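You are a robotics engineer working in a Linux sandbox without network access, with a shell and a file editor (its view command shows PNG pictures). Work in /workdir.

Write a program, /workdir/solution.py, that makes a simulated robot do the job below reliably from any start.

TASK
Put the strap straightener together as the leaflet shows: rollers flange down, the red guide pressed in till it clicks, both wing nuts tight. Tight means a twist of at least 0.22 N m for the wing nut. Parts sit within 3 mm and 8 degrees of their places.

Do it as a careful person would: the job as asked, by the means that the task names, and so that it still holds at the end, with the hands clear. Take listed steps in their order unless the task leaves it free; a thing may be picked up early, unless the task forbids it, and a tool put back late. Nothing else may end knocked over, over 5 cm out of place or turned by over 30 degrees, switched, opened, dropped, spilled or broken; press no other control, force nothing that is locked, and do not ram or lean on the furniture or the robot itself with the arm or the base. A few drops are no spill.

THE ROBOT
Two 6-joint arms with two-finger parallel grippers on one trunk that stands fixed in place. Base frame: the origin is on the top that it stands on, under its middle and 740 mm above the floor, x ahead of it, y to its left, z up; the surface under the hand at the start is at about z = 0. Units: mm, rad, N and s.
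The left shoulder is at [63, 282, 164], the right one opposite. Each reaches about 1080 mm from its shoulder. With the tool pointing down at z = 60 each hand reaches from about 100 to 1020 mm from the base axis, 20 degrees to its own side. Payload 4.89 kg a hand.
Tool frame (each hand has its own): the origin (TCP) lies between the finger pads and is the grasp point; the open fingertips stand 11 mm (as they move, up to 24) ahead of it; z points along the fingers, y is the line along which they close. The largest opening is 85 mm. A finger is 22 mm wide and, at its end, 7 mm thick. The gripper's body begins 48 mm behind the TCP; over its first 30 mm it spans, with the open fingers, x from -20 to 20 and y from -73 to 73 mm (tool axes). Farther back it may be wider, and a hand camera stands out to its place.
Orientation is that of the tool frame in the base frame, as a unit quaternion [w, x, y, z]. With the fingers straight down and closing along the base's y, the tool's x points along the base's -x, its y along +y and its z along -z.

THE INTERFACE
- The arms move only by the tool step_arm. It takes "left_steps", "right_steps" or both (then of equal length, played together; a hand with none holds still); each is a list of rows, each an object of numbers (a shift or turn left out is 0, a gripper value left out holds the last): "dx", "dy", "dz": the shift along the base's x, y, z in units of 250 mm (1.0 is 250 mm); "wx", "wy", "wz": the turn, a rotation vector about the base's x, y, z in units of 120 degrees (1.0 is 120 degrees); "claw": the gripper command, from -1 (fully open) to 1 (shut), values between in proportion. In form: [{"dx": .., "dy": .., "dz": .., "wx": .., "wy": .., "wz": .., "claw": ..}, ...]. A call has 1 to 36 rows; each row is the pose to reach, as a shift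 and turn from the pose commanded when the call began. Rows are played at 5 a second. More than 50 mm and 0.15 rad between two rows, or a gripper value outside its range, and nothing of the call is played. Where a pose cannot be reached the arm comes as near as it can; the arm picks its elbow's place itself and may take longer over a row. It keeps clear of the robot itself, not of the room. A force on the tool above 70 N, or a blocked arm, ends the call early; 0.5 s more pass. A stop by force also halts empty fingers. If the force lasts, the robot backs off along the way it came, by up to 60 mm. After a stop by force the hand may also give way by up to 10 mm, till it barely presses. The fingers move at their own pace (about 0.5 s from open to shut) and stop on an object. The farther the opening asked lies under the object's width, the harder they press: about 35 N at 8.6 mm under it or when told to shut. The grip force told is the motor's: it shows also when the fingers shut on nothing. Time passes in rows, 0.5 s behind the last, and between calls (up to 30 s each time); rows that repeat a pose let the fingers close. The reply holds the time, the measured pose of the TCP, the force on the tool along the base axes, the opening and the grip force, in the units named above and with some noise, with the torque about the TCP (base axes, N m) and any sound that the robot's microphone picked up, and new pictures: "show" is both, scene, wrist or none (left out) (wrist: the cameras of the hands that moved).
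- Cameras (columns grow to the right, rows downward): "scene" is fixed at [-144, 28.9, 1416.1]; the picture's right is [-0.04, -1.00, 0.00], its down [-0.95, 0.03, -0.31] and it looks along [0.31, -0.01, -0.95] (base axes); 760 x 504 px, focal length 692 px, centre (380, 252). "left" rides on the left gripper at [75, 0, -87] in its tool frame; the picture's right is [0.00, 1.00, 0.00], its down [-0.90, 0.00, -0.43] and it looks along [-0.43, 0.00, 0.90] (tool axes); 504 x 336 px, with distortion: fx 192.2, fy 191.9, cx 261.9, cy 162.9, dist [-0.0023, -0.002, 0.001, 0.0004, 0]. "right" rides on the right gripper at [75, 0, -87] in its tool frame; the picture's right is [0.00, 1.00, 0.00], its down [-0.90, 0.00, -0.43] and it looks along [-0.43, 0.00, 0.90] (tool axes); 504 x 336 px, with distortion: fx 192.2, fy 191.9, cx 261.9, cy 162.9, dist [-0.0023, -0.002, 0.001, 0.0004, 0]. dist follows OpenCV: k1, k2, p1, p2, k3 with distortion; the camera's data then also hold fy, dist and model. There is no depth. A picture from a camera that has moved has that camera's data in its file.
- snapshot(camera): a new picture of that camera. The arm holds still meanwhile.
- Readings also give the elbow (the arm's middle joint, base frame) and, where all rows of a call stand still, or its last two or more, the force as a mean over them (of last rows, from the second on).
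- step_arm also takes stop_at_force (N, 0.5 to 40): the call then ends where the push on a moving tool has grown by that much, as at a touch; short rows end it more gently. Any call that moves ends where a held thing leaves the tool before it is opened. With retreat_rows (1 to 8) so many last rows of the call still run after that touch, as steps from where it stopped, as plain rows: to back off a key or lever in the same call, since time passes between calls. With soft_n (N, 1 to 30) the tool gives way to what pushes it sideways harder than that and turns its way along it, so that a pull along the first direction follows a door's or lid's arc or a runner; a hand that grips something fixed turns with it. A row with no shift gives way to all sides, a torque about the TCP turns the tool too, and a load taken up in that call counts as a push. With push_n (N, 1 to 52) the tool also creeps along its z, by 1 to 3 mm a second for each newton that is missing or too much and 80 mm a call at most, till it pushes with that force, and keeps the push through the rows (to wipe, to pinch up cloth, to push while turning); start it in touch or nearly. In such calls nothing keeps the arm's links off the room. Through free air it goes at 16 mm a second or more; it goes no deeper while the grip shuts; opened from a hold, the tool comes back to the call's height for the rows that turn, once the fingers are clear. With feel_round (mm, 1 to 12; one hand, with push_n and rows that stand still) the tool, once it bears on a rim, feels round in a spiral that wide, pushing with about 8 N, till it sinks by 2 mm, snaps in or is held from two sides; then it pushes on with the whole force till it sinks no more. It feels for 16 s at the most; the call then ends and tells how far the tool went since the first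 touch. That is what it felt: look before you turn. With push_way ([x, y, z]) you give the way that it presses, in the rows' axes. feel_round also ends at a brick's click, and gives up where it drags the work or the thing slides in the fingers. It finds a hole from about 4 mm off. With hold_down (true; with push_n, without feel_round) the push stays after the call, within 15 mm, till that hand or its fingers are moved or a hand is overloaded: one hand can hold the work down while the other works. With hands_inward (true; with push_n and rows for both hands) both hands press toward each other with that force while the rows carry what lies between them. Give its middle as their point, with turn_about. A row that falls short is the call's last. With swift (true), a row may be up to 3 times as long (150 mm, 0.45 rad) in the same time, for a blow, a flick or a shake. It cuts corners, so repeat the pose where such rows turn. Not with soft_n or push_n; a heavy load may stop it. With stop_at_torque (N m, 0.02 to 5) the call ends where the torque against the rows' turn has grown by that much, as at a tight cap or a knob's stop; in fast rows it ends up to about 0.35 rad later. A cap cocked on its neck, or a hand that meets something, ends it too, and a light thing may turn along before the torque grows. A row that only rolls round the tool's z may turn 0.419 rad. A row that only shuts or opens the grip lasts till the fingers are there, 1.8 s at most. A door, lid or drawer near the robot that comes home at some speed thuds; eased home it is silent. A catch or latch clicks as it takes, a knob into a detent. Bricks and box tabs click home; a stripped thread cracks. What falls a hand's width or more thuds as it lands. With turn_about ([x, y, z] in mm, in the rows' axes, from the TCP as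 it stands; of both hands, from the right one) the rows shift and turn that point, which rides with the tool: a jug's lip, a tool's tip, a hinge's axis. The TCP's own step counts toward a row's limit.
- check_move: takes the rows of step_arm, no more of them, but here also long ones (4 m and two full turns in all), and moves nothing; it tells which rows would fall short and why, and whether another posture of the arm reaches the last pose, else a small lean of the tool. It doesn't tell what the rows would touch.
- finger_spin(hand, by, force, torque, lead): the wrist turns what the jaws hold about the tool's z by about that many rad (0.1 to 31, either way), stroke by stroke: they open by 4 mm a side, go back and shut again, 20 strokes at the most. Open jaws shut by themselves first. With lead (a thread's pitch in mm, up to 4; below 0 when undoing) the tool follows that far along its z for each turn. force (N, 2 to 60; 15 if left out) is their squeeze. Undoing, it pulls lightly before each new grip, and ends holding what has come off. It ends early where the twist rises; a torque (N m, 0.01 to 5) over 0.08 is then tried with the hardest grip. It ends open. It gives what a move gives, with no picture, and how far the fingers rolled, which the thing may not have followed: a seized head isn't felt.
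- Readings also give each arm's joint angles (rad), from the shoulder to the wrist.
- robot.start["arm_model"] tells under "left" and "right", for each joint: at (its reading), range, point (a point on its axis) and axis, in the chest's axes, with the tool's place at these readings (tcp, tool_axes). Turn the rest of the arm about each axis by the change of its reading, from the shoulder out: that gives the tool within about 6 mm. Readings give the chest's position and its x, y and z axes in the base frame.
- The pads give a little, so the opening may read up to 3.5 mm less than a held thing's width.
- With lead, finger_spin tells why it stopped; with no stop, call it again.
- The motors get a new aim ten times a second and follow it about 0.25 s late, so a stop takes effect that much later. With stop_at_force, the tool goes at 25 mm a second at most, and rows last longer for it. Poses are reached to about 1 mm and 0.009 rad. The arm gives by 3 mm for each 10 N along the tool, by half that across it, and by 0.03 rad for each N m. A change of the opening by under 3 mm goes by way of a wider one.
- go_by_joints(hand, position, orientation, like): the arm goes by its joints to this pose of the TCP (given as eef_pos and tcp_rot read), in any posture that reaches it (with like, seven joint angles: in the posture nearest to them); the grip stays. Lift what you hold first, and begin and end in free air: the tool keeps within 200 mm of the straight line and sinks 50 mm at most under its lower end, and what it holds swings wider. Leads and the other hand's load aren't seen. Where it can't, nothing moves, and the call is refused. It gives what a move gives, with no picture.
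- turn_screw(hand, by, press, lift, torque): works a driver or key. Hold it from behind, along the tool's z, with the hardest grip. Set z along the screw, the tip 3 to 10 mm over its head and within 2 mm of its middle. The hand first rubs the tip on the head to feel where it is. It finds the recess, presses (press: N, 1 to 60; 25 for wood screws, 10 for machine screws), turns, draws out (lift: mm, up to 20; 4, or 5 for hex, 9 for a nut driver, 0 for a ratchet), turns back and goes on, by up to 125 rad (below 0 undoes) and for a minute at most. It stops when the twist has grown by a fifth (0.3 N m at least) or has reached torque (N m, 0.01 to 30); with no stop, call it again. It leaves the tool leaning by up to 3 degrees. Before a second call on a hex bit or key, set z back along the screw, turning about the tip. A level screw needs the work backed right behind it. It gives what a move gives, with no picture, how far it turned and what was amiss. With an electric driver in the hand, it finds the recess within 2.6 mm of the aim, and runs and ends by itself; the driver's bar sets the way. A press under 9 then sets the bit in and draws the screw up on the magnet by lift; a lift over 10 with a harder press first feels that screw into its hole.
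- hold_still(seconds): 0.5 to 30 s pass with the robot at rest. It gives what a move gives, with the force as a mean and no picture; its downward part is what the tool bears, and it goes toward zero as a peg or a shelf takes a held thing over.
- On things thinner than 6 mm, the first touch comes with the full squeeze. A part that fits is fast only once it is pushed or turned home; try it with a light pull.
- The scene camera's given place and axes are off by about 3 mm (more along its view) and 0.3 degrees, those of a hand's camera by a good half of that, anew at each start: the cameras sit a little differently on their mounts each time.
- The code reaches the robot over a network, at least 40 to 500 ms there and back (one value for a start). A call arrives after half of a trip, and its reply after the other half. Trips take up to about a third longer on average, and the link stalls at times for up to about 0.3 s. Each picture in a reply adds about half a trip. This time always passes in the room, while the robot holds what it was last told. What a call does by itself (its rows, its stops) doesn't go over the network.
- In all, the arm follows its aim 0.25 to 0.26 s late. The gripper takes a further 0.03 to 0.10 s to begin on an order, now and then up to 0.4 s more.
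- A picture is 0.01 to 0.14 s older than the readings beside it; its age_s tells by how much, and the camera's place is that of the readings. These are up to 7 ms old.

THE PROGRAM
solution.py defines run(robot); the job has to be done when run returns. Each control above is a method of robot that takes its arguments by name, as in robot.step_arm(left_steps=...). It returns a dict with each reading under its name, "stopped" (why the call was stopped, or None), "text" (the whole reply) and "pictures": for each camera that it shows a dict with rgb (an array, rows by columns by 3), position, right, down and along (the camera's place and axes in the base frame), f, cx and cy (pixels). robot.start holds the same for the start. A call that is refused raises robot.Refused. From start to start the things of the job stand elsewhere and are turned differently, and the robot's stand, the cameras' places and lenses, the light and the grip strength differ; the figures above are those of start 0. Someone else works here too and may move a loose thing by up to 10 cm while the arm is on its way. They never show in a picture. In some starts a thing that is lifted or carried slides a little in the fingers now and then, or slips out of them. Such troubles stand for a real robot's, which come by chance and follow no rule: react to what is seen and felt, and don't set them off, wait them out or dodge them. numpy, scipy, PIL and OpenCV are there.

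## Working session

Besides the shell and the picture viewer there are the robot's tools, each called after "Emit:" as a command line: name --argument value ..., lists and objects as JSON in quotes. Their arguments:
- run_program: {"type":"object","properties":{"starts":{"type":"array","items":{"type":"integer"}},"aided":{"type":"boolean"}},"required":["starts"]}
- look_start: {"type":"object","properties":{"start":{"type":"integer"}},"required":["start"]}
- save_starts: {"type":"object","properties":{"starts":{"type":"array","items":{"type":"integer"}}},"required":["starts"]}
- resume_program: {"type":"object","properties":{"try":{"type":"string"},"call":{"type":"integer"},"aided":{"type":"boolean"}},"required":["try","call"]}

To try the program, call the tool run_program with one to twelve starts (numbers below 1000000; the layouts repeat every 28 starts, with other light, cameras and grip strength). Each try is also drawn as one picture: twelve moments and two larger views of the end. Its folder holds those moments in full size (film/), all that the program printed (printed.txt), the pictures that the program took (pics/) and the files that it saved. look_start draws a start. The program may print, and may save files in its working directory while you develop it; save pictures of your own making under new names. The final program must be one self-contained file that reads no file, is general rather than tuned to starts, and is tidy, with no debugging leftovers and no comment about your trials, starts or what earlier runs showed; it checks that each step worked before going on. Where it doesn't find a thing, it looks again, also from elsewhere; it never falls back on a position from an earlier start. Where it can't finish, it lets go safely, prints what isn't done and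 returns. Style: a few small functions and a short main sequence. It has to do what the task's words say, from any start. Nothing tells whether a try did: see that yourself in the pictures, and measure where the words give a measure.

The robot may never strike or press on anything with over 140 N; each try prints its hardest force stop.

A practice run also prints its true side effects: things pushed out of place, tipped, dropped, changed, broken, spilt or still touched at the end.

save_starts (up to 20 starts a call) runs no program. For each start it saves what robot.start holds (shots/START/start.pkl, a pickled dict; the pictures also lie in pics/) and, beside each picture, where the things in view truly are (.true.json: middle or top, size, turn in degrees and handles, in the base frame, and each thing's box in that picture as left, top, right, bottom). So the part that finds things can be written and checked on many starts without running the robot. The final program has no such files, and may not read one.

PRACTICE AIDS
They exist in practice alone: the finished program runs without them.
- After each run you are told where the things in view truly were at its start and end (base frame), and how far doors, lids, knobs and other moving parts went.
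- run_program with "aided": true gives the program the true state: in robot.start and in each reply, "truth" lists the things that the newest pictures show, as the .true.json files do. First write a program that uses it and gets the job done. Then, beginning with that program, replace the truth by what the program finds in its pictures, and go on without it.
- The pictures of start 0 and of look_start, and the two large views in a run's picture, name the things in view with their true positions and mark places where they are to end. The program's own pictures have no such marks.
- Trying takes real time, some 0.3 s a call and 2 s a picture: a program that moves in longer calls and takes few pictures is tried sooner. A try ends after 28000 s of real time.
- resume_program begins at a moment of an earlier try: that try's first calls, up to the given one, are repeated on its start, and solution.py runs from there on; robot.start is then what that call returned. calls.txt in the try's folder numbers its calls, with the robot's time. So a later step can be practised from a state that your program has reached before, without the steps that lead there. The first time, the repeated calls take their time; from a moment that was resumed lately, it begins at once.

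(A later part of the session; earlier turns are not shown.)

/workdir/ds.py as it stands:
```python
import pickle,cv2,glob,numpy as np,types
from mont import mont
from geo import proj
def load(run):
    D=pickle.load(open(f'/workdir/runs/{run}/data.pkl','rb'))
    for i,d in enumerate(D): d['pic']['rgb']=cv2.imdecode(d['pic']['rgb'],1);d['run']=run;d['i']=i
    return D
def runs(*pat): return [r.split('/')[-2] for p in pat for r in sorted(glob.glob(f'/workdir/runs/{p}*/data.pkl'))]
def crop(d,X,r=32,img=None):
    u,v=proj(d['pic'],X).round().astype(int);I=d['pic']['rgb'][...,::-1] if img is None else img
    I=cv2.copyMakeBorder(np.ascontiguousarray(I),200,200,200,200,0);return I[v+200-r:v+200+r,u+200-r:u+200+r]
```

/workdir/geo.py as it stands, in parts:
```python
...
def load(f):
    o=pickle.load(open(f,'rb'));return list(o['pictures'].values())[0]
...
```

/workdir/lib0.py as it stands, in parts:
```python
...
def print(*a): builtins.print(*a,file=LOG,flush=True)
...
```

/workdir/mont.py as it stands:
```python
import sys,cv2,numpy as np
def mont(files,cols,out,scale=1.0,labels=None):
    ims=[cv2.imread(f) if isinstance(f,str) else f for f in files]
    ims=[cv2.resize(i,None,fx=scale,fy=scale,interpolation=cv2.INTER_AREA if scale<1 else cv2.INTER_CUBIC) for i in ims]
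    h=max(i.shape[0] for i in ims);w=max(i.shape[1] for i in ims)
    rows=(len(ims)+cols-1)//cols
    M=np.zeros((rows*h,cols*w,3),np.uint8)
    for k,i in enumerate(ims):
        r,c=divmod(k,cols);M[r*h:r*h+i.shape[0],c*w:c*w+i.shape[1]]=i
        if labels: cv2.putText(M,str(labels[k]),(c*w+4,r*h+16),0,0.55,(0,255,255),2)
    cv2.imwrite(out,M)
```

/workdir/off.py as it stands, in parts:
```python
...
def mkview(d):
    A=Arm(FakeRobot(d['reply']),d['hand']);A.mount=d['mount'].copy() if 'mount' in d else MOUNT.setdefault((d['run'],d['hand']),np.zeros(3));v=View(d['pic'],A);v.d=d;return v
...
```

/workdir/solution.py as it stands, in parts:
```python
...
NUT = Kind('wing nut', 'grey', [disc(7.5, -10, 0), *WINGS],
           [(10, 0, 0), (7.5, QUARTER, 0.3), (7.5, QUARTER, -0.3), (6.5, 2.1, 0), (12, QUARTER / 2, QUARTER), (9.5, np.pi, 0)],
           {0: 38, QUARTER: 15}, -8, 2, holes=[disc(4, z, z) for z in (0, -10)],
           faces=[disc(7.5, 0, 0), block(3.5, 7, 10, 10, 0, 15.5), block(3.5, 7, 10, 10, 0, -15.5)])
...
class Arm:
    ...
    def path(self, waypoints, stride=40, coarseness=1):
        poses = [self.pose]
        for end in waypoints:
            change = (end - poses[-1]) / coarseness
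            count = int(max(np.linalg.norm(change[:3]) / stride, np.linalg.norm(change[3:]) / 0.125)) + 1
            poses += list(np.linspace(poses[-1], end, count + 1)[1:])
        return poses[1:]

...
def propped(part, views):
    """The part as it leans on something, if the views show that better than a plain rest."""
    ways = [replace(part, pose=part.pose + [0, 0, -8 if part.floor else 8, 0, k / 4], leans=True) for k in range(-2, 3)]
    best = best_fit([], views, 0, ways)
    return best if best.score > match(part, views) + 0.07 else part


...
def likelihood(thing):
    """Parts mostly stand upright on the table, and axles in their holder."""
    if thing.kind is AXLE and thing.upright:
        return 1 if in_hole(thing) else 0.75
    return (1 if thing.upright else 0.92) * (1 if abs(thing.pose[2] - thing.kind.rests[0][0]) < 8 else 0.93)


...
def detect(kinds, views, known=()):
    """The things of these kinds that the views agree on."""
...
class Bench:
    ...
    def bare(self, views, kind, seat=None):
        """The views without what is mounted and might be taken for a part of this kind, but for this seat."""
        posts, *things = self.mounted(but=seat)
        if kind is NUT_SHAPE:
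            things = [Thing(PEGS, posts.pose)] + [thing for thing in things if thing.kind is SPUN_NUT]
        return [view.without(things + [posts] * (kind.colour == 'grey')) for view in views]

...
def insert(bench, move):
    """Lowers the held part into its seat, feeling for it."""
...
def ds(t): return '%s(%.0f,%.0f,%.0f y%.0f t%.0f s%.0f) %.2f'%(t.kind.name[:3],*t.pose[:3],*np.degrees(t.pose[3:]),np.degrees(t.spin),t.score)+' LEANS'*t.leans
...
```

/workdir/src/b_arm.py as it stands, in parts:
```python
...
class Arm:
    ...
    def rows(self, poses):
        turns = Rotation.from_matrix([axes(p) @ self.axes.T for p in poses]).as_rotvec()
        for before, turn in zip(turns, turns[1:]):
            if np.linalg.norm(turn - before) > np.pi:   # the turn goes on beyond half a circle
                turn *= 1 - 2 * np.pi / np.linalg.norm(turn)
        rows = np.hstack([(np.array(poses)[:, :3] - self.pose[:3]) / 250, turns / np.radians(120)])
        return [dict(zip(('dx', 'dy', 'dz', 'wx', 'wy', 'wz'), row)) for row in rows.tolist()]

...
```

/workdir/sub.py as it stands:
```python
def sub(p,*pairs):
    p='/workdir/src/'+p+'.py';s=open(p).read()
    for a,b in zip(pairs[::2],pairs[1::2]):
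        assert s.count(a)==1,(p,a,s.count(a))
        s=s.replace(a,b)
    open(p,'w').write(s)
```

View /workdir/v/a.png

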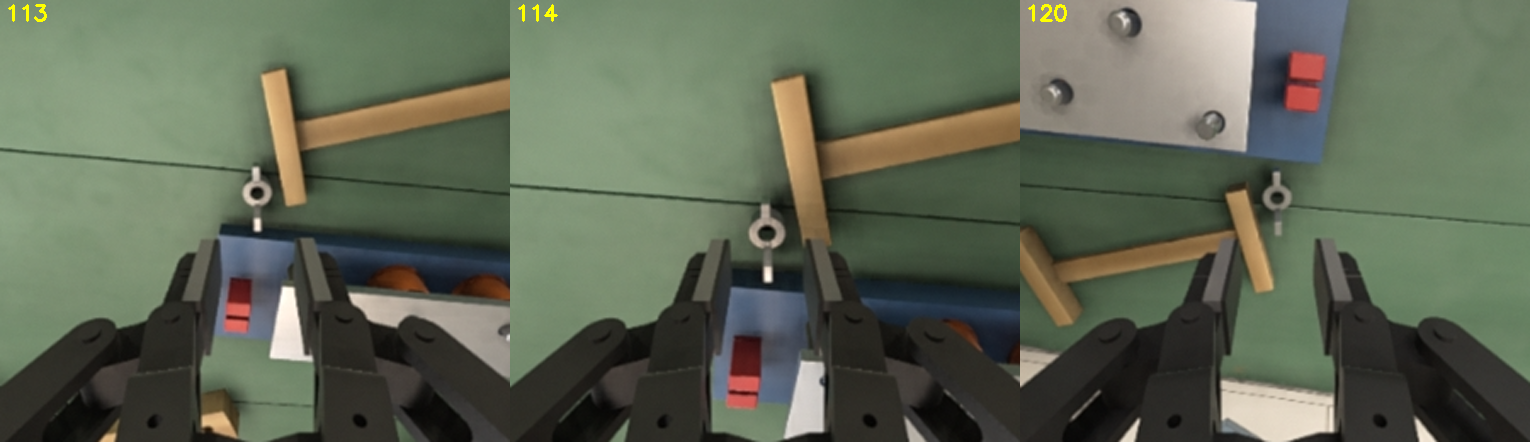

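```bash
cd /workdir && cat > /tmp/e5.py <<'EOF'
import sys;sys.path.insert(0,'/workdir')
from sub import sub
sub('d_job','''    give: float = 6     # by which the part may be thinner in the fingers than was seen
    cost: float = 0
''','''    cost: float = 0
    rough: bool = False     # the part is only to be put aside, so any hold will do
''','''        return max(3, self.width - self.give) < opening < self.width + 5.5''',
'''        return (2 if self.rough else max(3, self.width - 6)) < opening < self.width + 5.5''',
'''goals, give=20, cost=100 + 4 * abs(side))''','''goals, 100 + 4 * abs(side), rough=True)''',
'''exact=True, slack=7, stop_at_force=8)''','''exact=True, slack=15 if grasp.rough else 7, stop_at_force=8)''')
sub('c_bench','''        self.things.append(propped(near[0], self.bare(views, part.kind)) if len(views) > 1 else near[0])
''','''        may_lean = len(views) > 1 and min(likelihood(part), likelihood(near[0])) < 1
        self.things.append(propped(near[0], self.bare(views, part.kind)) if may_lean else near[0])
''')
EOF
python3 /tmp/e5.py && ./mk && python3 -m pyflakes solution.py 2>&1 | head; wc solution.py; awk 'length>130' solution.py | wc -l; cat > t54.py <<'EOF'
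# which way up: nuts in pairs of close views, against truth
from off import *
import sys
def f(t): return '(%.0f,%.0f,%.0f t%.0f s%.0f) %.2f'%(*t.pose[:3],np.degrees(t.pose[4]),np.degrees(t.spin),t.score)
for r in ds.runs(*sys.argv[1:]):
    D=ds.load(r)
    for i in range(len(D)-1):
        if 'overhead' in D[i]['tag'] and 'overhead' in D[i+1]['tag'] and D[i+1]['clock']-D[i]['clock']<14:
            c=np.array(D[i]['reply'][D[i]['hand']+'_eef_pos'])
            T=[x for x in (D[i]['truth'] or [])+(D[i+1]['truth'] or []) if x['name']=='wing nut' and x['centre'][2]<20 and np.linalg.norm(np.array(x['centre'][:2])-c[:2])<110]
            if not T: continue
            x=T[0];V=[mkview(D[i]),mkview(D[i+1])]
            F=[t for t in detect([NUT],V) if np.linalg.norm(t.pose[:2]-x['centre'][:2])<14]
            print(r,i,'off %.0f'%np.linalg.norm(np.array(x['centre'][:2])-c[:2]),x['centre'],x['tilt'],'|',f(F[0]) if F else 'none',flush=True)
EOF
(python3 t54.py 032 030 > /tmp/a.txt 2>&1 & python3 t54.py 031 029 > /tmp/b.txt 2>&1; wait); cat /tmp/a.txt /tmp/b.txt | head -70
```

```text
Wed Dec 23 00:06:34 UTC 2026
python3.13: No module named pyflakes
 1262  8134 62775 solution.py
0
032_start48 133 off 3 [474.0, 169.0, 10.0] 180 | (474,170,10 t180 s0) 0.54
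032_start51 76 off 91 [189.0, -238.0, 10.0] 0 | (189,-237,10 t0 s0) 0.69
032_start54 119 off 2 [319.0, -163.0, 10.0] 180 | (319,-163,10 t180 s0) 0.56
032_start54 126 off 1 [319.0, -163.0, 10.0] 180 | (318,-164,10 t180 s0) 0.55
032_start54 134 off 2 [321.0, 147.0, 10.0] 180 | (322,146,10 t180 s0) 0.64
032_start54 266 off 2 [285.0, -234.0, 10.0] 180 | (286,-235,10 t180 s0) 0.62
032_start55 125 off 1 [366.0, -260.0, 10.0] 180 | (366,-261,10 t180 s0) 0.65
032_start56 123 off 2 [273.0, 181.0, 13.0] 45 | (274,180,12 t45 s90) 0.43
032_start57 124 off 1 [323.0, -296.0, 10.0] 180 | (324,-297,10 t180 s0) 0.60
031_start38 156 off 1 [159.0, -52.0, 7.0] 121 | (161,-52,6 t120 s0) 0.60
031_start38 164 off 1 [380.0, 90.0, 7.0] 121 | (381,90,6 t120 s0) 0.66
031_start43 171 off 2 [288.0, 402.0, 8.0] 90 | (288,402,8 t90 s-17) 0.56
031_start43 179 off 2 [320.0, 793.0, 8.0] 90 | (320,794,8 t90 s-17) 0.54
031_start46 89 off 62 [159.0, -80.0, 10.0] 0 | (158,-79,10 t0 s0) 0.77
031_start46 264 off 5 [155.0, -75.0, 12.0] 45 | (154,-74,12 t45 s90) 0.44
031_start46 456 off 5 [155.0, -75.0, 12.0] 45 | (154,-74,12 t45 s90) 0.43
031_start47 108 off 67 [221.0, -117.0, 10.0] 0 | (221,-117,10 t0 s0) 0.76
031_start47 116 off 66 [221.0, -117.0, 10.0] 0 | (221,-118,10 t0 s0) 0.75
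031_start47 130 off 68 [221.0, -117.0, 10.0] 0 | (221,-117,10 t0 s0) 0.73
031_start47 148 off 33 [221.0, -117.0, 10.0] 0 | (222,-118,10 t0 s0) 0.74
031_start47 156 off 101 [221.0, -117.0, 10.0] 0 | (221,-118,10 t0 s0) 0.62
031_start47 192 off 100 [221.0, -117.0, 10.0] 0 | (221,-118,10 t0 s0) 0.73
029_start12 145 off 6 [311.0, -204.0, 7.0] 121 | (310,-203,6 t120 s0) 0.57
029_start12 160 off 3 [361.0, -96.0, 14.0] 180 | (362,-94,10 t180 s0) 0.45
029_start12 248 off 2 [352.0, -144.0, 7.0] 121 | (353,-144,6 t120 s0) 0.57
029_start12 256 off 2 [289.0, -224.0, 7.0] 121 | (290,-223,6 t120 s0) 0.60
029_start14 268 off 1 [345.0, 133.0, 7.0] 121 | (345,134,6 t120 s0) 0.57
029_start14 282 off 3 [291.0, 235.0, 7.0] 121 | (290,236,6 t120 s0) 0.56
029_start19 333 off 1 [346.0, 116.0, 8.0] 90 | (347,115,8 t90 s17) 0.62
029_start19 341 off 0 [345.0, 232.0, 8.0] 90 | (346,232,8 t90 s-17) 0.59
029_start19 353 off 2 [321.0, -128.0, 7.0] 121 | (321,-129,6 t120 s0) 0.60
029_start22 55 off 88 [390.0, 199.0, 10.0] 0 | (391,198,10 t0 s0) 0.71
029_start22 138 off 110 [390.0, 199.0, 10.0] 0 | (390,198,10 t0 s0) 0.72
029_start22 207 off 0 [303.0, 107.0, 10.0] 78 | (304,107,8 t90 s-17) 0.57
029_start22 228 off 4 [303.0, 107.0, 10.0] 78 | (304,107,8 t90 s-17) 0.46
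029_start22 260 off 4 [352.0, -83.0, 7.0] 121 | (352,-84,6 t120 s0) 0.63
029_start22 274 off 3 [352.0, -83.0, 7.0] 121 | (352,-84,6 t120 s0) 0.63
029_start22 292 off 2 [303.0, 107.0, 10.0] 79 | (304,108,8 t90 s-17) 0.50
029_start22 314 off 4 [303.0, 107.0, 10.0] 79 | (303,106,8 t90 s-17) 0.52
```

Emit:
run_program --starts '[58,59,60,61,62,63,64,65,66,67]' --aided false

```text
start 58: the program ran to its end; ended at 1371 s after 818 calls; force stops 0; side effects: none; picture: runs/033_start58/film.png
truly, at the start (base frame, mm): straightener base middle [270.0, -37.0, 30.0], turned -84.0 degrees; roller middle [276.0, 313.0, 11.0], turned 167.0 degrees; roller middle [375.0, -156.0, 11.0], turned -128.0 degrees; roller middle [104.0, -31.0, 11.0], turned 83.0 degrees; roller middle [18.0, -237.0, 11.0], turned 35.0 degrees; roller middle [139.0, 154.0, 11.0], turned -97.0 degrees; brass spacer middle [339.0, -281.0, 11.0], turned 74.0 degrees; brass spacer middle [115.0, -126.0, 11.0], turned -163.0 degrees; cover plate middle [376.0, 1.0, 17.0], turned -90.0 degrees; wing nut middle [227.0, -301.0, 10.0], turned -7.0 degrees; strap guide middle [441.0, -132.0, 17.0], turned -107.0 degrees; leaflet middle [586.0, -30.0, 133.0], turned -93.0 degrees; leaflet middle [609.0, -640.0, 133.0], turned -90.0 degrees; plate rest middle [376.0, 1.0, 7.0], turned -90.0 degrees; woven hamper middle [600.0, 400.0, 90.0], turned -85.0 degrees; shopping basket middle [290.0, -640.0, 55.0], turned -90.0 degrees
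truly, at the end (base frame, mm): straightener base middle [268.0, -37.0, 30.0], turned -84.0 degrees; axle middle [262.0, -106.0, 30.0], turned -70.0 degrees; roller middle [262.0, -106.0, 29.0], turned 71.0 degrees; axle middle [250.0, 5.0, 30.0], turned -41.0 degrees; axle middle [285.0, -75.0, 30.0], turned -69.0 degrees; roller middle [250.0, 5.0, 29.0], turned 68.0 degrees; axle middle [256.0, -50.0, 30.0], turned -69.0 degrees; axle middle [279.0, -20.0, 30.0], turned -42.0 degrees; roller middle [256.0, -51.0, 29.0], turned -44.0 degrees; cover plate middle [271.0, -48.0, 43.0], turned -84.0 degrees; wing nut middle [279.0, 40.0, 56.0], turned 137.0 degrees; wing nut middle [297.0, -135.0, 56.0], turned 124.0 degrees; strap guide middle [256.0, 74.0, 25.0], turned -84.0 degrees; plate rest middle [376.0, 1.0, 7.0], turned -90.0 degrees; axle holder middle [68.0, 154.0, 10.0], turned -88.0 degrees; leaflet middle [586.0, -30.0, 133.0], turned -93.0 degrees
The straightener is put together.

start 59: the program ran to its end; ended at 1733 s after 867 calls; force stops 0; side effects: none; picture: runs/033_start59/film.png
truly, at the start (base frame, mm): straightener base middle [251.0, -34.0, 30.0], turned -82.0 degrees; axle middle [307.0, 324.0, 28.0], turned -77.0 degrees; roller middle [464.0, 58.0, 11.0], turned -43.0 degrees; axle middle [314.0, 295.0, 28.0], turned -77.0 degrees; roller middle [34.0, -82.0, 11.0], turned -162.0 degrees; axle middle [321.0, 266.0, 28.0], turned -77.0 degrees; roller middle [51.0, 104.0, 11.0], turned -159.0 degrees; axle middle [328.0, 237.0, 28.0], turned -77.0 degrees; roller middle [341.0, -213.0, 11.0], turned 41.0 degrees; axle middle [335.0, 208.0, 28.0], turned -77.0 degrees; roller middle [449.0, 253.0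, 11.0], turned 156.0 degrees; brass spacer middle [113.0, -24.0, 11.0], turned 152.0 degrees; brass spacer middle [404.0, -320.0, 11.0], turned -155.0 degrees; cover plate middle [372.0, -29.0, 17.0], turned -98.0 degrees; wing nut middle [-12.0, -219.0, 10.0], turned 143.0 degrees; wing nut middle [114.0, -164.0, 10.0], turned -21.0 degrees
truly, at the end (base frame, mm): straightener base middle [249.0, -34.0, 30.0], turned -82.0 degrees; axle middle [246.0, -103.0, 30.0], turned -36.0 degrees; roller middle [230.0, 7.0, 29.0], turned -46.0 degrees; axle middle [268.0, -72.0, 30.0], turned -55.0 degrees; roller middle [269.0, -72.0, 29.0], turned 1.0 degrees; axle middle [238.0, -48.0, 30.0], turned -51.0 degrees; roller middle [238.0, -48.0, 29.0], turned -125.0 degrees; axle middle [260.0, -16.0, 30.0], turned -120.0 degrees; roller middle [260.0, -16.0, 29.0], turned 50.0 degrees; axle middle [230.0, 8.0, 30.0], turned -52.0 degrees; roller middle [246.0, -103.0, 29.0], turned -164.0 degrees; cover plate middle [254.0, -45.0, 43.0], turned -82.0 degrees; wing nut middle [282.0, -130.0, 56.0], turned 34.0 degrees; wing nut middle [257.0, 44.0, 56.0], turned 136.0 degrees; strap guide middle [233.0, 77.0, 25.0], turned 99.0 degrees; plate rest middle [371.0, -29.0, 7.0], turned -98.0 degrees
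stopped in row 9 (left hand): the held thing left the tool; the commanded pose is now the measured one
stopped in row 6 (left hand): the held thing left the tool; the commanded pose is now the measured one
The straightener is put together.

start 60: the program ran to its end; ended at 1315 s after 714 calls; force stops 0; side effects: none; picture: runs/033_start60/film.png
truly, at the start (base frame, mm): straightener base middle [264.0, -20.0, 30.0], turned -96.0 degrees; roller middle [172.0, -79.0, 11.0], turned 2.0 degrees; roller middle [83.0, -5.0, 11.0], turned -63.0 degrees; roller middle [250.0, 150.0, 11.0], turned 174.0 degrees; roller middle [344.0, -231.0, 11.0], turned 78.0 degrees; roller middle [443.0, 203.0, 11.0], turned 74.0 degrees; brass spacer middle [366.0, -299.0, 11.0], turned -36.0 degrees; brass spacer middle [137.0, -219.0, 11.0], turned 145.0 degrees; cover plate middle [390.0, -50.0, 17.0], turned -79.0 degrees; wing nut middle [362.0, 121.0, 10.0], turned 85.0 degrees; strap guide middle [404.0, -270.0, 17.0], turned -13.0 degrees; leaflet middle [595.0, -37.0, 133.0], turned -90.0 degrees; woven hamper middle [600.0, 400.0, 90.0], turned -85.0 degrees; plate rest middle [389.0, -50.0, 7.0], turned -79.0 degrees
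truly, at the end (base frame, mm): straightener base middle [263.0, -21.0, 30.0], turned -97.0 degrees; axle middle [241.0, -88.0, 30.0], turned -51.0 degrees; roller middle [254.0, 24.0, 29.0], turned -6.0 degrees; axle middle [271.0, -63.0, 30.0], turned -59.0 degrees; axle middle [248.0, -32.0, 30.0], turned -62.0 degrees; roller middle [248.0, -32.0, 29.0], turned -174.0 degrees; axle middle [278.0, -7.0, 30.0], turned -81.0 degrees; roller middle [272.0, -63.0, 29.0], turned 81.0 degrees; axle middle [254.0, 24.0, 30.0], turned -52.0 degrees; roller middle [241.0, -88.0, 29.0], turned 113.0 degrees; brass spacer middle [270.0, -122.0, 29.0], turned -14.0 degrees; cover plate middle [263.0, -33.0, 43.0], turned -97.0 degrees; wing nut middle [270.0, -123.0, 56.0], turned 129.0 degrees; wing nut middle [290.0, 52.0, 56.0], turned -129.0 degrees; strap guide middle [275.0, 90.0, 25.0], turned 83.0 degrees; plate rest middle [389.0, -50.0, 7.0], turned -79.0 degrees
the part has gone
The straightener is put together.

start 61: the program ran to its end; ended at 1477 s after 753 calls; force stops 0; side effects: none; picture: runs/033_start61/film.png
truly, at the start (base frame, mm): straightener base middle [255.0, -3.0, 30.0], turned -92.0 degrees; roller middle [210.0, 197.0, 11.0], turned -69.0 degrees; roller middle [56.0, -87.0, 11.0], turned -108.0 degrees; roller middle [388.0, 135.0, 11.0], turned 132.0 degrees; roller middle [426.0, -280.0, 11.0], turned -100.0 degrees; roller middle [454.0, 210.0, 11.0], turned 58.0 degrees; brass spacer middle [329.0, -193.0, 11.0], turned 97.0 degrees; brass spacer middle [187.0, -230.0, 11.0], turned 165.0 degrees; cover plate middle [378.0, -36.0, 17.0], turned -109.0 degrees; wing nut middle [114.0, -66.0, 10.0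], turned 113.0 degrees; strap guide middle [157.0, -151.0, 17.0], turned 113.0 degrees; leaflet middle [629.0, 41.0, 133.0], turned -90.0 degrees; woven hamper middle [600.0, 450.0, 90.0], turned -85.0 degrees; plate rest middle [378.0, -36.0, 7.0], turned -109.0 degrees
truly, at the end (base frame, mm): straightener base middle [254.0, -3.0, 30.0], turned -92.0 degrees; axle middle [238.0, -71.0, 30.0], turned -76.0 degrees; roller middle [240.0, -15.0, 29.0], turned -126.0 degrees; axle middle [266.0, -44.0, 30.0], turned -78.0 degrees; roller middle [268.0, 12.0, 29.0], turned -108.0 degrees; axle middle [240.0, -15.0, 30.0], turned -80.0 degrees; roller middle [242.0, 41.0, 29.0], turned 127.0 degrees; axle middle [242.0, 41.0, 30.0], turned -73.0 degrees; roller middle [266.0, -44.0, 29.0], turned -74.0 degrees; axle middle [268.0, 12.0, 30.0], turned -130.0 degrees; roller middle [238.0, -71.0, 29.0], turned 92.0 degrees; cover plate middle [256.0, -16.0, 43.0], turned -92.0 degrees; wing nut middle [269.0, -104.0, 56.0], turned -155.0 degrees; wing nut middle [276.0, 72.0, 56.0], turned 135.0 degrees; strap guide middle [258.0, 108.0, 25.0], turned 87.0 degrees; plate rest middle [378.0, -36.0, 7.0], turned -109.0 degrees
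The straightener is put together.

start 62: the program ran to its end; ended at 1376 s after 720 calls; force stops 0; side effects: none; picture: runs/033_start62/film.png
truly, at the start (base frame, mm): straightener base middle [262.0, -38.0, 30.0], turned -87.0 degrees; axle middle [206.0, 299.0, 28.0], turned -52.0 degrees; roller middle [455.0, 43.0, 11.0], turned -157.0 degrees; axle middle [224.0, 275.0, 28.0], turned -52.0 degrees; roller middle [459.0, -42.0, 11.0], turned 133.0 degrees; axle middle [242.0, 251.0, 28.0], turned -52.0 degrees; roller middle [120.0, 74.0, 11.0], turned -144.0 degrees; axle middle [261.0, 228.0, 28.0], turned -52.0 degrees; roller middle [406.0, -223.0, 11.0], turned 91.0 degrees; axle middle [279.0, 204.0, 28.0], turned -52.0 degrees; roller middle [355.0, 246.0, 11.0], turned -123.0 degrees; brass spacer middle [120.0, -268.0, 11.0], turned -27.0 degrees; brass spacer middle [258.0, -210.0, 11.0], turned 140.0 degrees; cover plate middle [378.0, -37.0, 17.0], turned -92.0 degrees; wing nut middle [172.0, -157.0, 10.0], turned 11.0 degrees; wing nut middle [161.0, -61.0, 10.0], turned -49.0 degrees
truly, at the end (base frame, mm): straightener base middle [259.0, -37.0, 30.0], turned -86.0 degrees; axle middle [251.0, -106.0, 30.0], turned -41.0 degrees; roller middle [247.0, -50.0, 29.0], turned -128.0 degrees; axle middle [276.0, -76.0, 30.0], turned -45.0 degrees; axle middle [247.0, -50.0, 30.0], turned -11.0 degrees; roller middle [243.0, 5.0, 29.0], turned -128.0 degrees; axle middle [272.0, -21.0, 30.0], turned -33.0 degrees; axle middle [243.0, 5.0, 30.0], turned -11.0 degrees; roller middle [251.0, -106.0, 29.0], turned -133.0 degrees; cover plate middle [262.0, -49.0, 43.0], turned -86.0 degrees; wing nut middle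 [286.0, -136.0, 56.0], turned 119.0 degrees; wing nut middle [273.0, 40.0, 56.0], turned -44.0 degrees; strap guide middle [251.0, 74.0, 25.0], turned 94.0 degrees; plate rest middle [377.0, -37.0, 7.0], turned -92.0 degrees; axle holder middle [242.0, 252.0, 10.0], turned -52.0 degrees; leaflet middle [614.0, -70.0, 133.0], turned -90.0 degrees
The straightener is put together.

start 63: the program ran to its end; ended at 1164 s after 736 calls; force stops 0; side effects: none; picture: runs/033_start63/film.png
truly, at the start (base frame, mm): straightener base middle [273.0, 17.0, 30.0], turned -89.0 degrees; roller middle [431.0, 277.0, 11.0], turned 128.0 degrees; roller middle [112.0, -77.0, 11.0], turned 41.0 degrees; axle middle [193.0, 246.0, 28.0], turned -79.0 degrees; roller middle [139.0, 82.0, 11.0], turned 97.0 degrees; axle middle [199.0, 217.0, 28.0], turned -79.0 degrees; roller middle [387.0, -167.0, 11.0], turned 88.0 degrees; axle middle [205.0, 187.0, 28.0], turned -79.0 degrees; roller middle [359.0, 235.0, 11.0], turned 53.0 degrees; brass spacer middle [80.0, 29.0, 11.0], turned -163.0 degrees; cover plate middle [371.0, 22.0, 17.0], turned -92.0 degrees; wing nut middle [448.0, -42.0, 10.0], turned 35.0 degrees; wing nut middle [234.0, -246.0, 10.0], turned 127.0 degrees; strap guide middle [298.0, -179.0, 17.0], turned 157.0 degrees; woven hamper middle [600.0, 450.0, 90.0], turned -85.0 degrees; leaflet middle [606.0, -18.0, 133.0], turned -84.0 degrees
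truly, at the end (base frame, mm): straightener base middle [272.0, 17.0, 30.0], turned -89.0 degrees; axle middle [261.0, -52.0, 30.0], turned -44.0 degrees; roller middle [261.0, -52.0, 29.0], turned 121.0 degrees; axle middle [287.0, -23.0, 30.0], turned -104.0 degrees; roller middle [286.0, 33.0, 29.0], turned -18.0 degrees; axle middle [259.0, 4.0, 30.0], turned -72.0 degrees; roller middle [258.0, 60.0, 29.0], turned 104.0 degrees; axle middle [285.0, 33.0, 30.0], turned -74.0 degrees; roller middle [287.0, -23.0, 29.0], turned 115.0 degrees; axle middle [257.0, 60.0, 30.0], turned -73.0 degrees; roller middle [259.0, 4.0, 29.0], turned 52.0 degrees; cover plate middle [275.0, 5.0, 43.0], turned -89.0 degrees; wing nut middle [289.0, 93.0, 56.0], turned 141.0 degrees; wing nut middle [294.0, -83.0, 56.0], turned -141.0 degrees; strap guide middle [269.0, 128.0, 25.0], turned 91.0 degrees; plate rest middle [370.0, 22.0, 7.0], turned -92.0 degrees
The straightener is put together.

start 64: the program ran to its end; ended at 1133 s after 684 calls; force stops 0; side effects: none; picture: runs/033_start64/film.png
truly, at the start (base frame, mm): straightener base middle [261.0, -48.0, 30.0], turned -87.0 degrees; axle middle [266.0, 286.0, 28.0], turned -118.0 degrees; roller middle [68.0, 245.0, 11.0], turned 114.0 degrees; axle middle [252.0, 259.0, 28.0], turned -118.0 degrees; roller middle [114.0, -185.0, 11.0], turned 51.0 degrees; axle middle [237.0, 233.0, 28.0], turned -118.0 degrees; roller middle [366.0, 128.0, 11.0], turned 15.0 degrees; axle middle [223.0, 207.0, 28.0], turned -118.0 degrees; roller middle [429.0, -173.0, 11.0], turned 118.0 degrees; axle middle [209.0, 180.0, 28.0], turned -118.0 degrees; roller middle [120.0, 39.0, 11.0],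 turned -169.0 degrees; brass spacer middle [357.0, -189.0, 11.0], turned -143.0 degrees; brass spacer middle [52.0, -72.0, 11.0], turned -41.0 degrees; cover plate middle [378.0, -18.0, 17.0], turned -96.0 degrees; wing nut middle [167.0, -260.0, 10.0], turned 6.0 degrees; wing nut middle [357.0, -301.0, 10.0], turned -33.0 degrees
truly, at the end (base frame, mm): straightener base middle [260.0, -48.0, 30.0], turned -87.0 degrees; axle middle [251.0, -117.0, 30.0], turned -99.0 degrees; roller middle [251.0, -117.0, 29.0], turned 14.0 degrees; axle middle [276.0, -87.0, 30.0], turned -73.0 degrees; axle middle [247.0, -61.0, 30.0], turned -72.0 degrees; roller middle [247.0, -61.0, 29.0], turned -4.0 degrees; axle middle [272.0, -31.0, 30.0], turned -98.0 degrees; axle middle [244.0, -5.0, 30.0], turned -91.0 degrees; roller middle [244.0, -5.0, 29.0], turned -125.0 degrees; cover plate middle [263.0, -61.0, 43.0], turned -87.0 degrees; wing nut middle [275.0, 29.0, 56.0], turned 137.0 degrees; wing nut middle [285.0, -147.0, 56.0], turned 126.0 degrees; strap guide middle [254.0, 64.0, 25.0], turned -88.0 degrees; plate rest middle [377.0, -18.0, 7.0], turned -96.0 degrees; axle holder middle [238.0, 234.0, 10.0], turned -119.0 degrees; leaflet middle [595.0, 25.0, 133.0], turned -88.0 degrees
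The straightener is put together.

start 65: the program ran to its end; ended at 1566 s after 837 calls; force stops 0; side effects: none; picture: runs/033_start65/film.png
truly, at the start (base frame, mm): straightener base middle [150.0, -27.0, 30.0], turned -83.0 degrees; roller middle [265.0, 320.0, 11.0], turned -93.0 degrees; roller middle [282.0, 10.0, 11.0], turned -141.0 degrees; roller middle [324.0, 140.0, 11.0], turned -44.0 degrees; roller middle [181.0, -243.0, 11.0], turned 59.0 degrees; brass spacer middle [243.0, -237.0, 11.0], turned 102.0 degrees; brass spacer middle [358.0, -198.0, 11.0], turned 35.0 degrees; cover plate middle [377.0, -60.0, 17.0], turned -88.0 degrees; wing nut middle [36.0, -157.0, 10.0], turned -55.0 degrees; wing nut middle [23.0, -239.0, 10.0], turned 164.0 degrees; strap guide middle [297.0, -259.0, 17.0], turned 85.0 degrees; woven hamper middle [600.0, 400.0, 90.0], turned -85.0 degrees; leaflet middle [580.0, -130.0, 133.0], turned -84.0 degrees; plate rest middle [377.0, -60.0, 7.0], turned -88.0 degrees; basket handle middle [260.0, -465.0, 65.0], turned -90.0 degrees
truly, at the end (base frame, mm): straightener base middle [149.0, -27.0, 30.0], turned -83.0 degrees; axle middle [145.0, -97.0, 30.0], turned -98.0 degrees; roller middle [138.0, -42.0, 29.0], turned -98.0 degrees; axle middle [168.0, -66.0, 30.0], turned -67.0 degrees; roller middle [161.0, -10.0, 29.0], turned -176.0 degrees; axle middle [138.0, -41.0, 30.0], turned -69.0 degrees; roller middle [131.0, 14.0, 29.0], turned -44.0 degrees; axle middle [161.0, -10.0, 30.0], turned -72.0 degrees; roller middle [168.0, -66.0, 29.0], turned 27.0 degrees; axle middle [131.0, 14.0, 30.0], turned -37.0 degrees; roller middle [145.0, -97.0, 29.0], turned -6.0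 degrees; cover plate middle [153.0, -39.0, 43.0], turned -83.0 degrees; wing nut middle [159.0, 50.0, 56.0], turned -122.0 degrees; wing nut middle [181.0, -125.0, 56.0], turned 22.0 degrees; strap guide middle [136.0, 83.0, 25.0], turned -84.0 degrees; axle holder middle [184.0, 203.0, 10.0], turned -88.0 degrees
the part does not go in
The straightener is put together.

start 66: the program ran to its end; ended at 1157 s after 727 calls; force stops 0; side effects: none; picture: runs/033_start66/film.png
truly, at the start (base frame, mm): straightener base middle [260.0, -28.0, 30.0], turned -90.0 degrees; axle middle [278.0, 324.0, 28.0], turned -67.0 degrees; roller middle [164.0, 14.0, 11.0], turned 57.0 degrees; axle middle [289.0, 296.0, 28.0], turned -67.0 degrees; roller middle [212.0, -279.0, 11.0], turned 0.0 degrees; axle middle [301.0, 269.0, 28.0], turned -67.0 degrees; roller middle [207.0, 237.0, 11.0], turned -43.0 degrees; axle middle [313.0, 241.0, 28.0], turned -67.0 degrees; roller middle [357.0, -264.0, 11.0], turned -11.0 degrees; axle middle [325.0, 213.0, 28.0], turned -67.0 degrees; roller middle [463.0, -8.0, 11.0], turned -45.0 degrees; brass spacer middle [155.0, -184.0, 11.0], turned -91.0 degrees; brass spacer middle [93.0, -78.0, 11.0], turned 145.0 degrees; cover plate middle [366.0, -19.0, 17.0], turned -85.0 degrees; wing nut middle [375.0, -146.0, 10.0], turned 3.0 degrees; wing nut middle [143.0, -121.0, 10.0], turned 158.0 degrees
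truly, at the end (base frame, mm): straightener base middle [259.0, -27.0, 30.0], turned -90.0 degrees; axle middle [246.0, -96.0, 30.0], turned -45.0 degrees; roller middle [246.0, 16.0, 29.0], turned 107.0 degrees; axle middle [273.0, -68.0, 30.0], turned -27.0 degrees; axle middle [246.0, -40.0, 30.0], turned -12.0 degrees; roller middle [246.0, -96.0, 29.0], turned 11.0 degrees; axle middle [273.0, -12.0, 30.0], turned -31.0 degrees; axle middle [246.0, 16.0, 30.0], turned -15.0 degrees; roller middle [246.0, -39.0, 29.0], turned -23.0 degrees; cover plate middle [261.0, -39.0, 43.0], turned -90.0 degrees; wing nut middle [278.0, -128.0, 56.0], turned 124.0 degrees; wing nut middle [278.0, 48.0, 56.0], turned -132.0 degrees; strap guide middle [259.0, 84.0, 25.0], turned -90.0 degrees; plate rest middle [365.0, -19.0, 7.0], turned -85.0 degrees; axle holder middle [299.0, 268.0, 10.0], turned -68.0 degrees; leaflet middle [602.0, -173.0, 133.0], turned -90.0 degrees
The straightener is put together.

start 67: the program ran to its end; ended at 1236 s after 739 calls; force stops 0; side effects: none; picture: runs/033_start67/film.png
truly, at the start (base frame, mm): straightener base middle [199.0, -84.0, 30.0], turned -77.0 degrees; roller middle [190.0, 127.0, 11.0], turned -146.0 degrees; roller middle [203.0, -327.0, 11.0], turned 150.0 degrees; roller middle [303.0, 175.0, 11.0], turned -13.0 degrees; roller middle [223.0, -256.0, 11.0], turned -153.0 degrees; roller middle [398.0, 39.0, 11.0], turned -157.0 degrees; brass spacer middle [44.0, -145.0, 11.0], turned 163.0 degrees; brass spacer middle [8.0, -96.0, 11.0], turned -64.0 degrees; cover plate middle [326.0, -90.0, 17.0], turned -90.0 degrees; wing nut middle [27.0, -273.0, 10.0], turned -177.0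 degrees; wing nut middle [379.0, -321.0, 10.0], turned 22.0 degrees; strap guide middle [380.0, -228.0, 17.0], turned -20.0 degrees; woven hamper middle [550.0, 350.0, 90.0], turned -85.0 degrees; leaflet middle [553.0, -40.0, 133.0], turned -85.0 degrees; plate rest middle [325.0, -90.0, 7.0], turned -90.0 degrees; basket handle middle [210.0, -515.0, 65.0], turned -90.0 degrees
truly, at the end (base frame, mm): straightener base middle [198.0, -83.0, 30.0], turned -77.0 degrees; axle middle [201.0, -153.0, 30.0], turned -30.0 degrees; roller middle [175.0, -44.0, 29.0], turned -132.0 degrees; axle middle [221.0, -120.0, 30.0], turned -61.0 degrees; axle middle [188.0, -99.0, 30.0], turned -31.0 degrees; roller middle [201.0, -154.0, 29.0], turned -11.0 degrees; axle middle [208.0, -65.0, 30.0], turned -62.0 degrees; axle middle [175.0, -44.0, 30.0], turned -4.0 degrees; roller middle [189.0, -99.0, 29.0], turned -138.0 degrees; cover plate middle [204.0, -94.0, 43.0], turned -77.0 degrees; wing nut middle [199.0, -6.0, 56.0], turned -56.0 degrees; wing nut middle [240.0, -177.0, 56.0], turned 119.0 degrees; strap guide middle [172.0, 25.0, 25.0], turned -77.0 degrees; plate rest middle [325.0, -90.0, 7.0], turned -90.0 degrees; axle holder middle [49.0, 163.0, 10.0], turned -63.0 degrees; leaflet middle [553.0, -40.0, 133.0], turned -85.0 degrees
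The straightener is put together.
```

```bash
cd /workdir && cp solution.py validated_033.py && cp -r src src_033 && cmp solution.py runs/033_start58/solution.py && ls runs/033_start59 runs/033_start59/film && ls runs/033_start59/pics | tail -4 && tail -12 runs/033_start59/calls.txt | cut -c1-220 && cat runs/033_start59/printed.txt
```

```text
runs/033_start59:
calls.txt
film
film.png
pics
printed.txt
solution.py

runs/033_start59/film:
00_0s.png
01_53s.png
02_97s.png
03_162s.png
04_271s.png
05_382s.png
06_598s.png
07_775s.png
08_972s.png
09_1199s.png
10_1404s.png
11_1733s.png
925_left.json
925_left.png
928_left.json
928_left.png
856 1710.2 s snapshot
857 1711.0 s check_move
858 1715.4 s step_arm
859 1715.9 s snapshot
860 1716.6 s check_move
861 1720.8 s step_arm
862 1721.2 s snapshot
863 1722.0 s check_move
864 1726.4 s step_arm
865 1726.8 s snapshot
866 1730.9 s step_arm
867 1732.7 s step_arm
stopped in row 9 (left hand): the held thing left the tool; the commanded pose is now the measured one
stopped in row 6 (left hand): the held thing left the tool; the commanded pose is now the measured one
The straightener is put together.
```

```bash
cd /workdir && python3 - <<'EOF'
import numpy as np
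# end states as reported by run 033: base (x,y,yaw), then parts
E={58:((268,-37,-84),dict(ax=[(262,-106),(250,5),(285,-75),(256,-50),(279,-20)],ro=[(262,-106),(250,5),(256,-51)],cov=[(271,-48)],nut=[(279,40),(297,-135)],gui=[(256,74)])),
59:((249,-34,-82),dict(ax=[(246,-103),(268,-72),(238,-48),(260,-16),(230,8)],ro=[(230,7),(269,-72),(238,-48),(260,-16),(246,-103)],cov=[(254,-45)],nut=[(282,-130),(257,44)],gui=[(233,77)])),
60:((263,-21,-97),dict(ax=[(241,-88),(271,-63),(248,-32),(278,-7),(254,24)],ro=[(254,24),(248,-32),(272,-63),(241,-88)],cov=[(263,-33)],nut=[(270,-123),(290,52)],gui=[(275,90)])),
61:((254,-3,-92),dict(ax=[(238,-71),(266,-44),(240,-15),(242,41),(268,12)],ro=[(240,-15),(268,12),(242,41),(266,-44),(238,-71)],cov=[(256,-16)],nut=[(269,-104),(276,72)],gui=[(258,108)])),
62:((259,-37,-86),dict(ax=[(251,-106),(276,-76),(247,-50),(272,-21),(243,5)],ro=[(247,-50),(243,5),(251,-106)],cov=[(262,-49)],nut=[(286,-136),(273,40)],gui=[(251,74)])),
63:((272,17,-89),dict(ax=[(261,-52),(287,-23),(259,4),(285,33),(257,60)],ro=[(261,-52),(286,33),(258,60),(287,-23),(259,4)],cov=[(275,5)],nut=[(289,93),(294,-83)],gui=[(269,128)])),
64:((260,-48,-87),dict(ax=[(251,-117),(276,-87),(247,-61),(272,-31),(244,-5)],ro=[(251,-117),(247,-61),(244,-5)],cov=[(263,-61)],nut=[(275,29),(285,-147)],gui=[(254,64)])),
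65:((149,-27,-83),dict(ax=[(145,-97),(168,-66),(138,-41),(161,-10),(131,14)],ro=[(138,-42),(161,-10),(131,14),(168,-66),(145,-97)],cov=[(153,-39)],nut=[(159,50),(181,-125)],gui=[(136,83)])),
66:((259,-27,-90),dict(ax=[(246,-96),(273,-68),(246,-40),(273,-12),(246,16)],ro=[(246,16),(246,-96),(246,-39)],cov=[(261,-39)],nut=[(278,-128),(278,48)],gui=[(259,84)])),
67:((198,-83,-77),dict(ax=[(201,-153),(221,-120),(188,-99),(208,-65),(175,-44)],ro=[(175,-44),(201,-154),(189,-99)],cov=[(204,-94)],nut=[(199,-6),(240,-177)],gui=[(172,25)]))}
P=[(-56,0),(-28,27),(0,0),(28,27),(56,0)];S=dict(ax=P,ro=P,cov=[(0,16)],nut=[(-88,32.5),(88,32.5)],gui=[(-124,13.5)])
for s,((x,y,a),parts) in E.items():
    a=np.radians(a);R=np.array([[np.cos(a),-np.sin(a)],[np.sin(a),np.cos(a)]])
    print(s,{k:round(float(max(np.linalg.norm((np.array(p)-(x,y))@R+(-12.5,13.5)-S[k],axis=1).min() for p in v)),1) for k,v in parts.items()})
EOF
```

```text
58 {'ax': 1.1, 'ro': 0.6, 'cov': 1.4, 'nut': 0.4, 'gui': 0.4}
59 {'ax': 1.1, 'ro': 1.1, 'cov': 1.3, 'nut': 0.9, 'gui': 0.8}
60 {'ax': 0.9, 'ro': 0.9, 'cov': 1.2, 'nut': 1.1, 'gui': 1.6}
61 {'ax': 0.1, 'ro': 0.1, 'cov': 0.4, 'nut': 0.5, 'gui': 0.4}
62 {'ax': 0.8, 'ro': 0.7, 'cov': 0.5, 'nut': 1.0, 'gui': 0.3}
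63 {'ax': 1.3, 'ro': 1.3, 'cov': 0.5, 'nut': 1.3, 'gui': 1.2}
64 {'ax': 1.1, 'ro': 0.9, 'cov': 0.7, 'nut': 0.9, 'gui': 0.7}
65 {'ax': 1.1, 'ro': 1.3, 'cov': 0.1, 'nut': 1.1, 'gui': 0.9}
66 {'ax': 0.7, 'ro': 0.7, 'cov': 0.7, 'nut': 0.5, 'gui': 0.5}
67 {'ax': 0.9, 'ro': 1.6, 'cov': 1.0, 'nut': 1.0, 'gui': 1.1}
```

View /workdir/runs/033_start59/film.png

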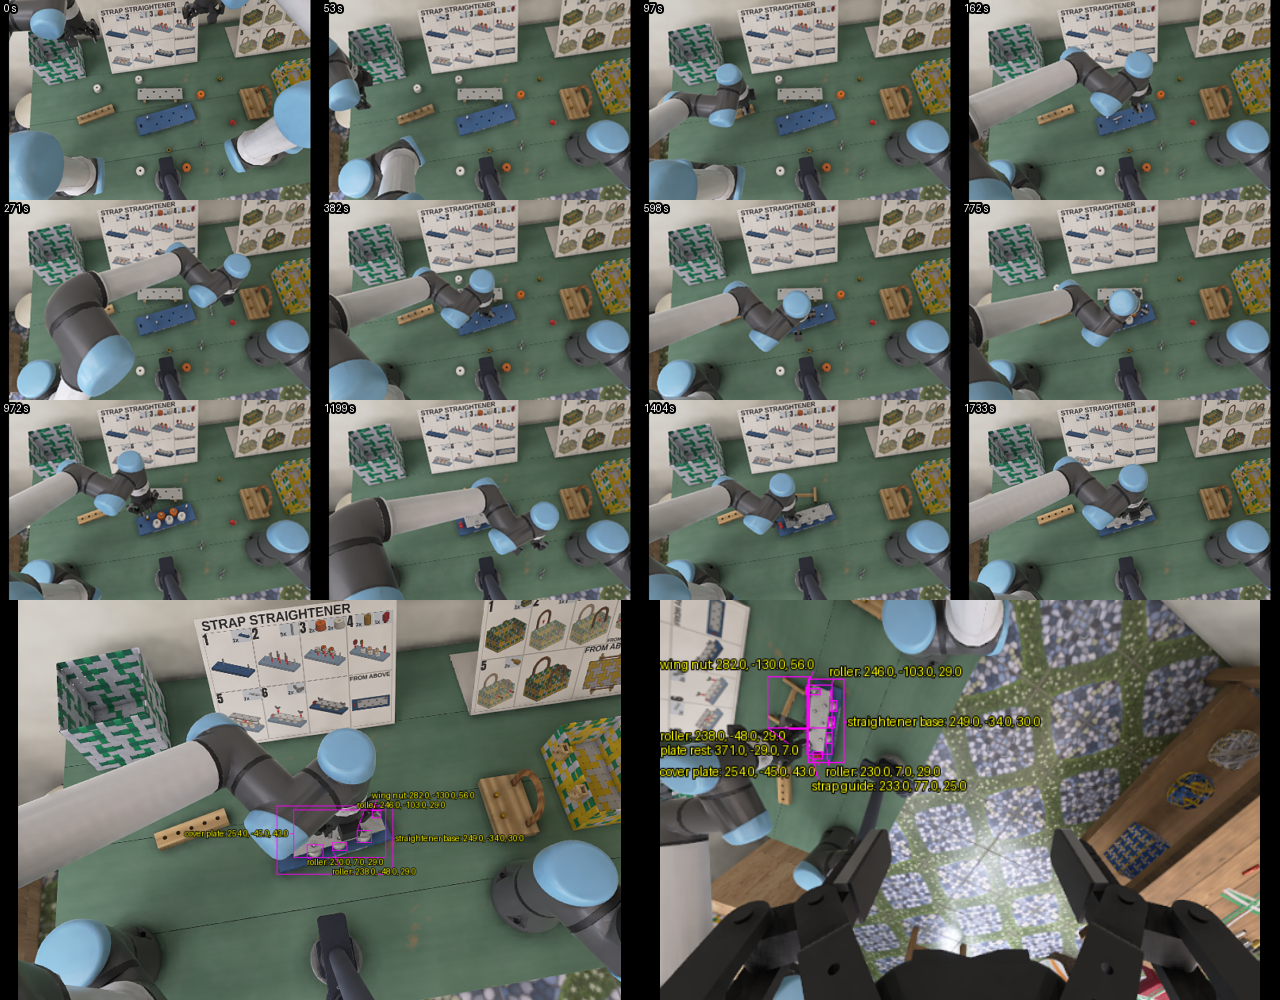

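```bash
cd /workdir && cat runs/033_start59/pics/928_left.json | head -c 600; echo; cat > t55.py <<'EOF'
# the base before the cover goes on, and at the end, from the program's own pictures
import glob,json,cv2,numpy as np,sys
B=eval(sys.argv[2]);rows=[]
def load(f):
    j=json.load(open(f[:-3]+'json'));return j,cv2.imread(f)
for s,(x,y,a) in B.items():
    a=np.radians(a);R=np.array([[np.cos(a),-np.sin(a),0],[np.sin(a),np.cos(a),0],[0,0,1]])
    fs=sorted(glob.glob(f'runs/{sys.argv[1]}_start{s}/pics/*.png'),key=lambda f:int(f.split('/')[-1].split('_')[0]));out=[]
    for f in fs:
        j,I=load(f);j=j.get('camera',j) if isinstance(j.get('camera'),dict) else j
        if 'position' not in j: continue
        A=np.array([j[k] for k in('right','down','along')]);c=np.array(j['position']);u=(c-[x,y,0])@R
        if abs(u[0])>25 or abs(u[1])<60 or not 205<c[2]<230 or abs(A[0]@R[:,0])<.97: continue
        Q=np.array([(-135,-45,18),(135,-45,18),(135,55,18),(-135,55,18)])@R.T+[x,y,0];p=(Q-c)@A.T;p=p[:,:2]/p[:,2:]*j['f']+[j['cx'],j['cy']]
        m=p.mean(0).astype(int);C=cv2.copyMakeBorder(I,200,200,200,200,0)[m[1]+200-62:m[1]+200+48,m[0]+200-135:m[0]+200+135]
        b,g,r=C.astype(int).transpose(2,0,1);out.append((C,((r>g*1.35)&(g>b*1.25)&(r>90)).sum(),((r>g*1.8)&(b>g*.7)&(r>70)).sum(),np.sign(u[1])))
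    tiles=[]
    for side in (1,-1):
        o=[k for k in out if k[3]==side];top=max(k[1] for k in o);tiles.append([k for k in o if k[1]>.8*top][-1][0])
    tiles.append(out[-1][0]);T=cv2.resize(np.hstack(tiles),None,fx=1.75,fy=1.75,interpolation=cv2.INTER_CUBIC);cv2.putText(T,str(s),(4,22),0,.8,(0,255,255),2);rows.append(T)
cv2.imwrite('v/a.png',np.vstack(rows[:5]));cv2.imwrite('v/b.png',np.vstack(rows[5:]))
EOF
python3 t55.py 033 "{58:(268,-37,-84),59:(249,-34,-82),60:(263,-21,-97),61:(254,-3,-92),62:(259,-37,-86),63:(272,17,-89),64:(260,-48,-87),65:(149,-27,-83),66:(259,-27,-90),67:(198,-83,-77)}"
```

```text
{"position": [292.1, -28.3, 218.4], "right": [0.1403, -0.9901, -0.004], "down": [-0.8954, -0.1286, 0.4262], "along": [-0.4225, -0.0563, -0.9046], "f": 192.2, "cx": 261.9, "cy": 162.9, "fy": 191.9, "dist": [-0.0023, -0.002, 0.001, 0.0004, 0], "model": "radial", "age_s": 0.017}Traceback (most recent call last):
  File "/workdir/t55.py", line 19, in <module>
    o=[k for k in out if k[3]==side];top=max(k[1] for k in o);tiles.append([k for k in o if k[1]>.8*top][-1][0])
                                         ~~~^^^^^^^^^^^^^^^^^
ValueError: max() iterable argument is empty
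```

```bash
cd /workdir && ls runs/033_start58/pics | wc -l && ls runs/033_start58/pics | tr '\n' ' ' | cut -c1-900; python3 - <<'EOF'
import glob,json
for f in sorted(glob.glob('/workdir/runs/033_start58/pics/*.json'))[-14:]: print(f[-18:],json.load(open(f)).get('position'))
EOF
```

```text
244
000_left.json 000_left.png 000_right.json 000_right.png 000_scene.json 000_scene.png 007_left.json 007_left.png 011_left.json 011_left.png 015_left.json 015_left.png 018_left.json 018_left.png 022_left.json 022_left.png 027_left.json 027_left.png 030_left.json 030_left.png 034_left.json 034_left.png 037_left.json 037_left.png 041_left.json 041_left.png 044_left.json 044_left.png 052_left.json 052_left.png 058_left.json 058_left.png 067_left.json 067_left.png 075_left.json 075_left.png 082_left.json 082_left.png 091_left.json 091_left.png 101_left.json 101_left.png 108_left.json 108_left.png 118_left.json 118_left.png 124_left.json 124_left.png 132_left.json 132_left.png 141_left.json 141_left.png 147_left.json 147_left.png 157_left.json 157_left.png 166_left.json 166_left.png 174_left.json 174_left.png 185_right.json 185_right.png 189_right.json 189_right.png 192_right.json 192_right.png
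pics/743_left.json [315.8, -31.7, 219.0]
pics/746_left.json [259.8, 9.6, 256.7]
pics/749_left.json [222.9, -42.0, 217.7]
pics/752_left.json [273.0, -79.3, 257.3]
pics/758_left.json [219.0, -259.5, 197.6]
pics/761_left.json [314.6, -172.9, 198.6]
pics/767_left.json [254.8, -180.3, 140.8]
pics/774_left.json [282.3, -205.8, 212.3]
pics/858_left.json [291.6, -59.6, 213.1]
pics/862_left.json [292.8, -58.9, 287.3]
pics/865_left.json [310.8, -29.4, 217.2]
pics/868_left.json [263.3, 11.9, 258.5]
pics/871_left.json [220.8, -38.6, 219.1]
pics/874_left.json [273.8, -78.8, 257.4]
```

```bash
cd /workdir && sed -i 's/abs(u\[1\])<60/abs(u[1])<30/; s/o=\[k for k in out if k\[3\]==side\];/o=[k for k in out if k[3]==side] or out;/' t55.py && python3 t55.py 033 "{58:(268,-37,-84),59:(249,-34,-82),60:(263,-21,-97),61:(254,-3,-92),62:(259,-37,-86),63:(272,17,-89),64:(260,-48,-87),65:(149,-27,-83),66:(259,-27,-90),67:(198,-83,-77)}"
```

```text
(no output)
```

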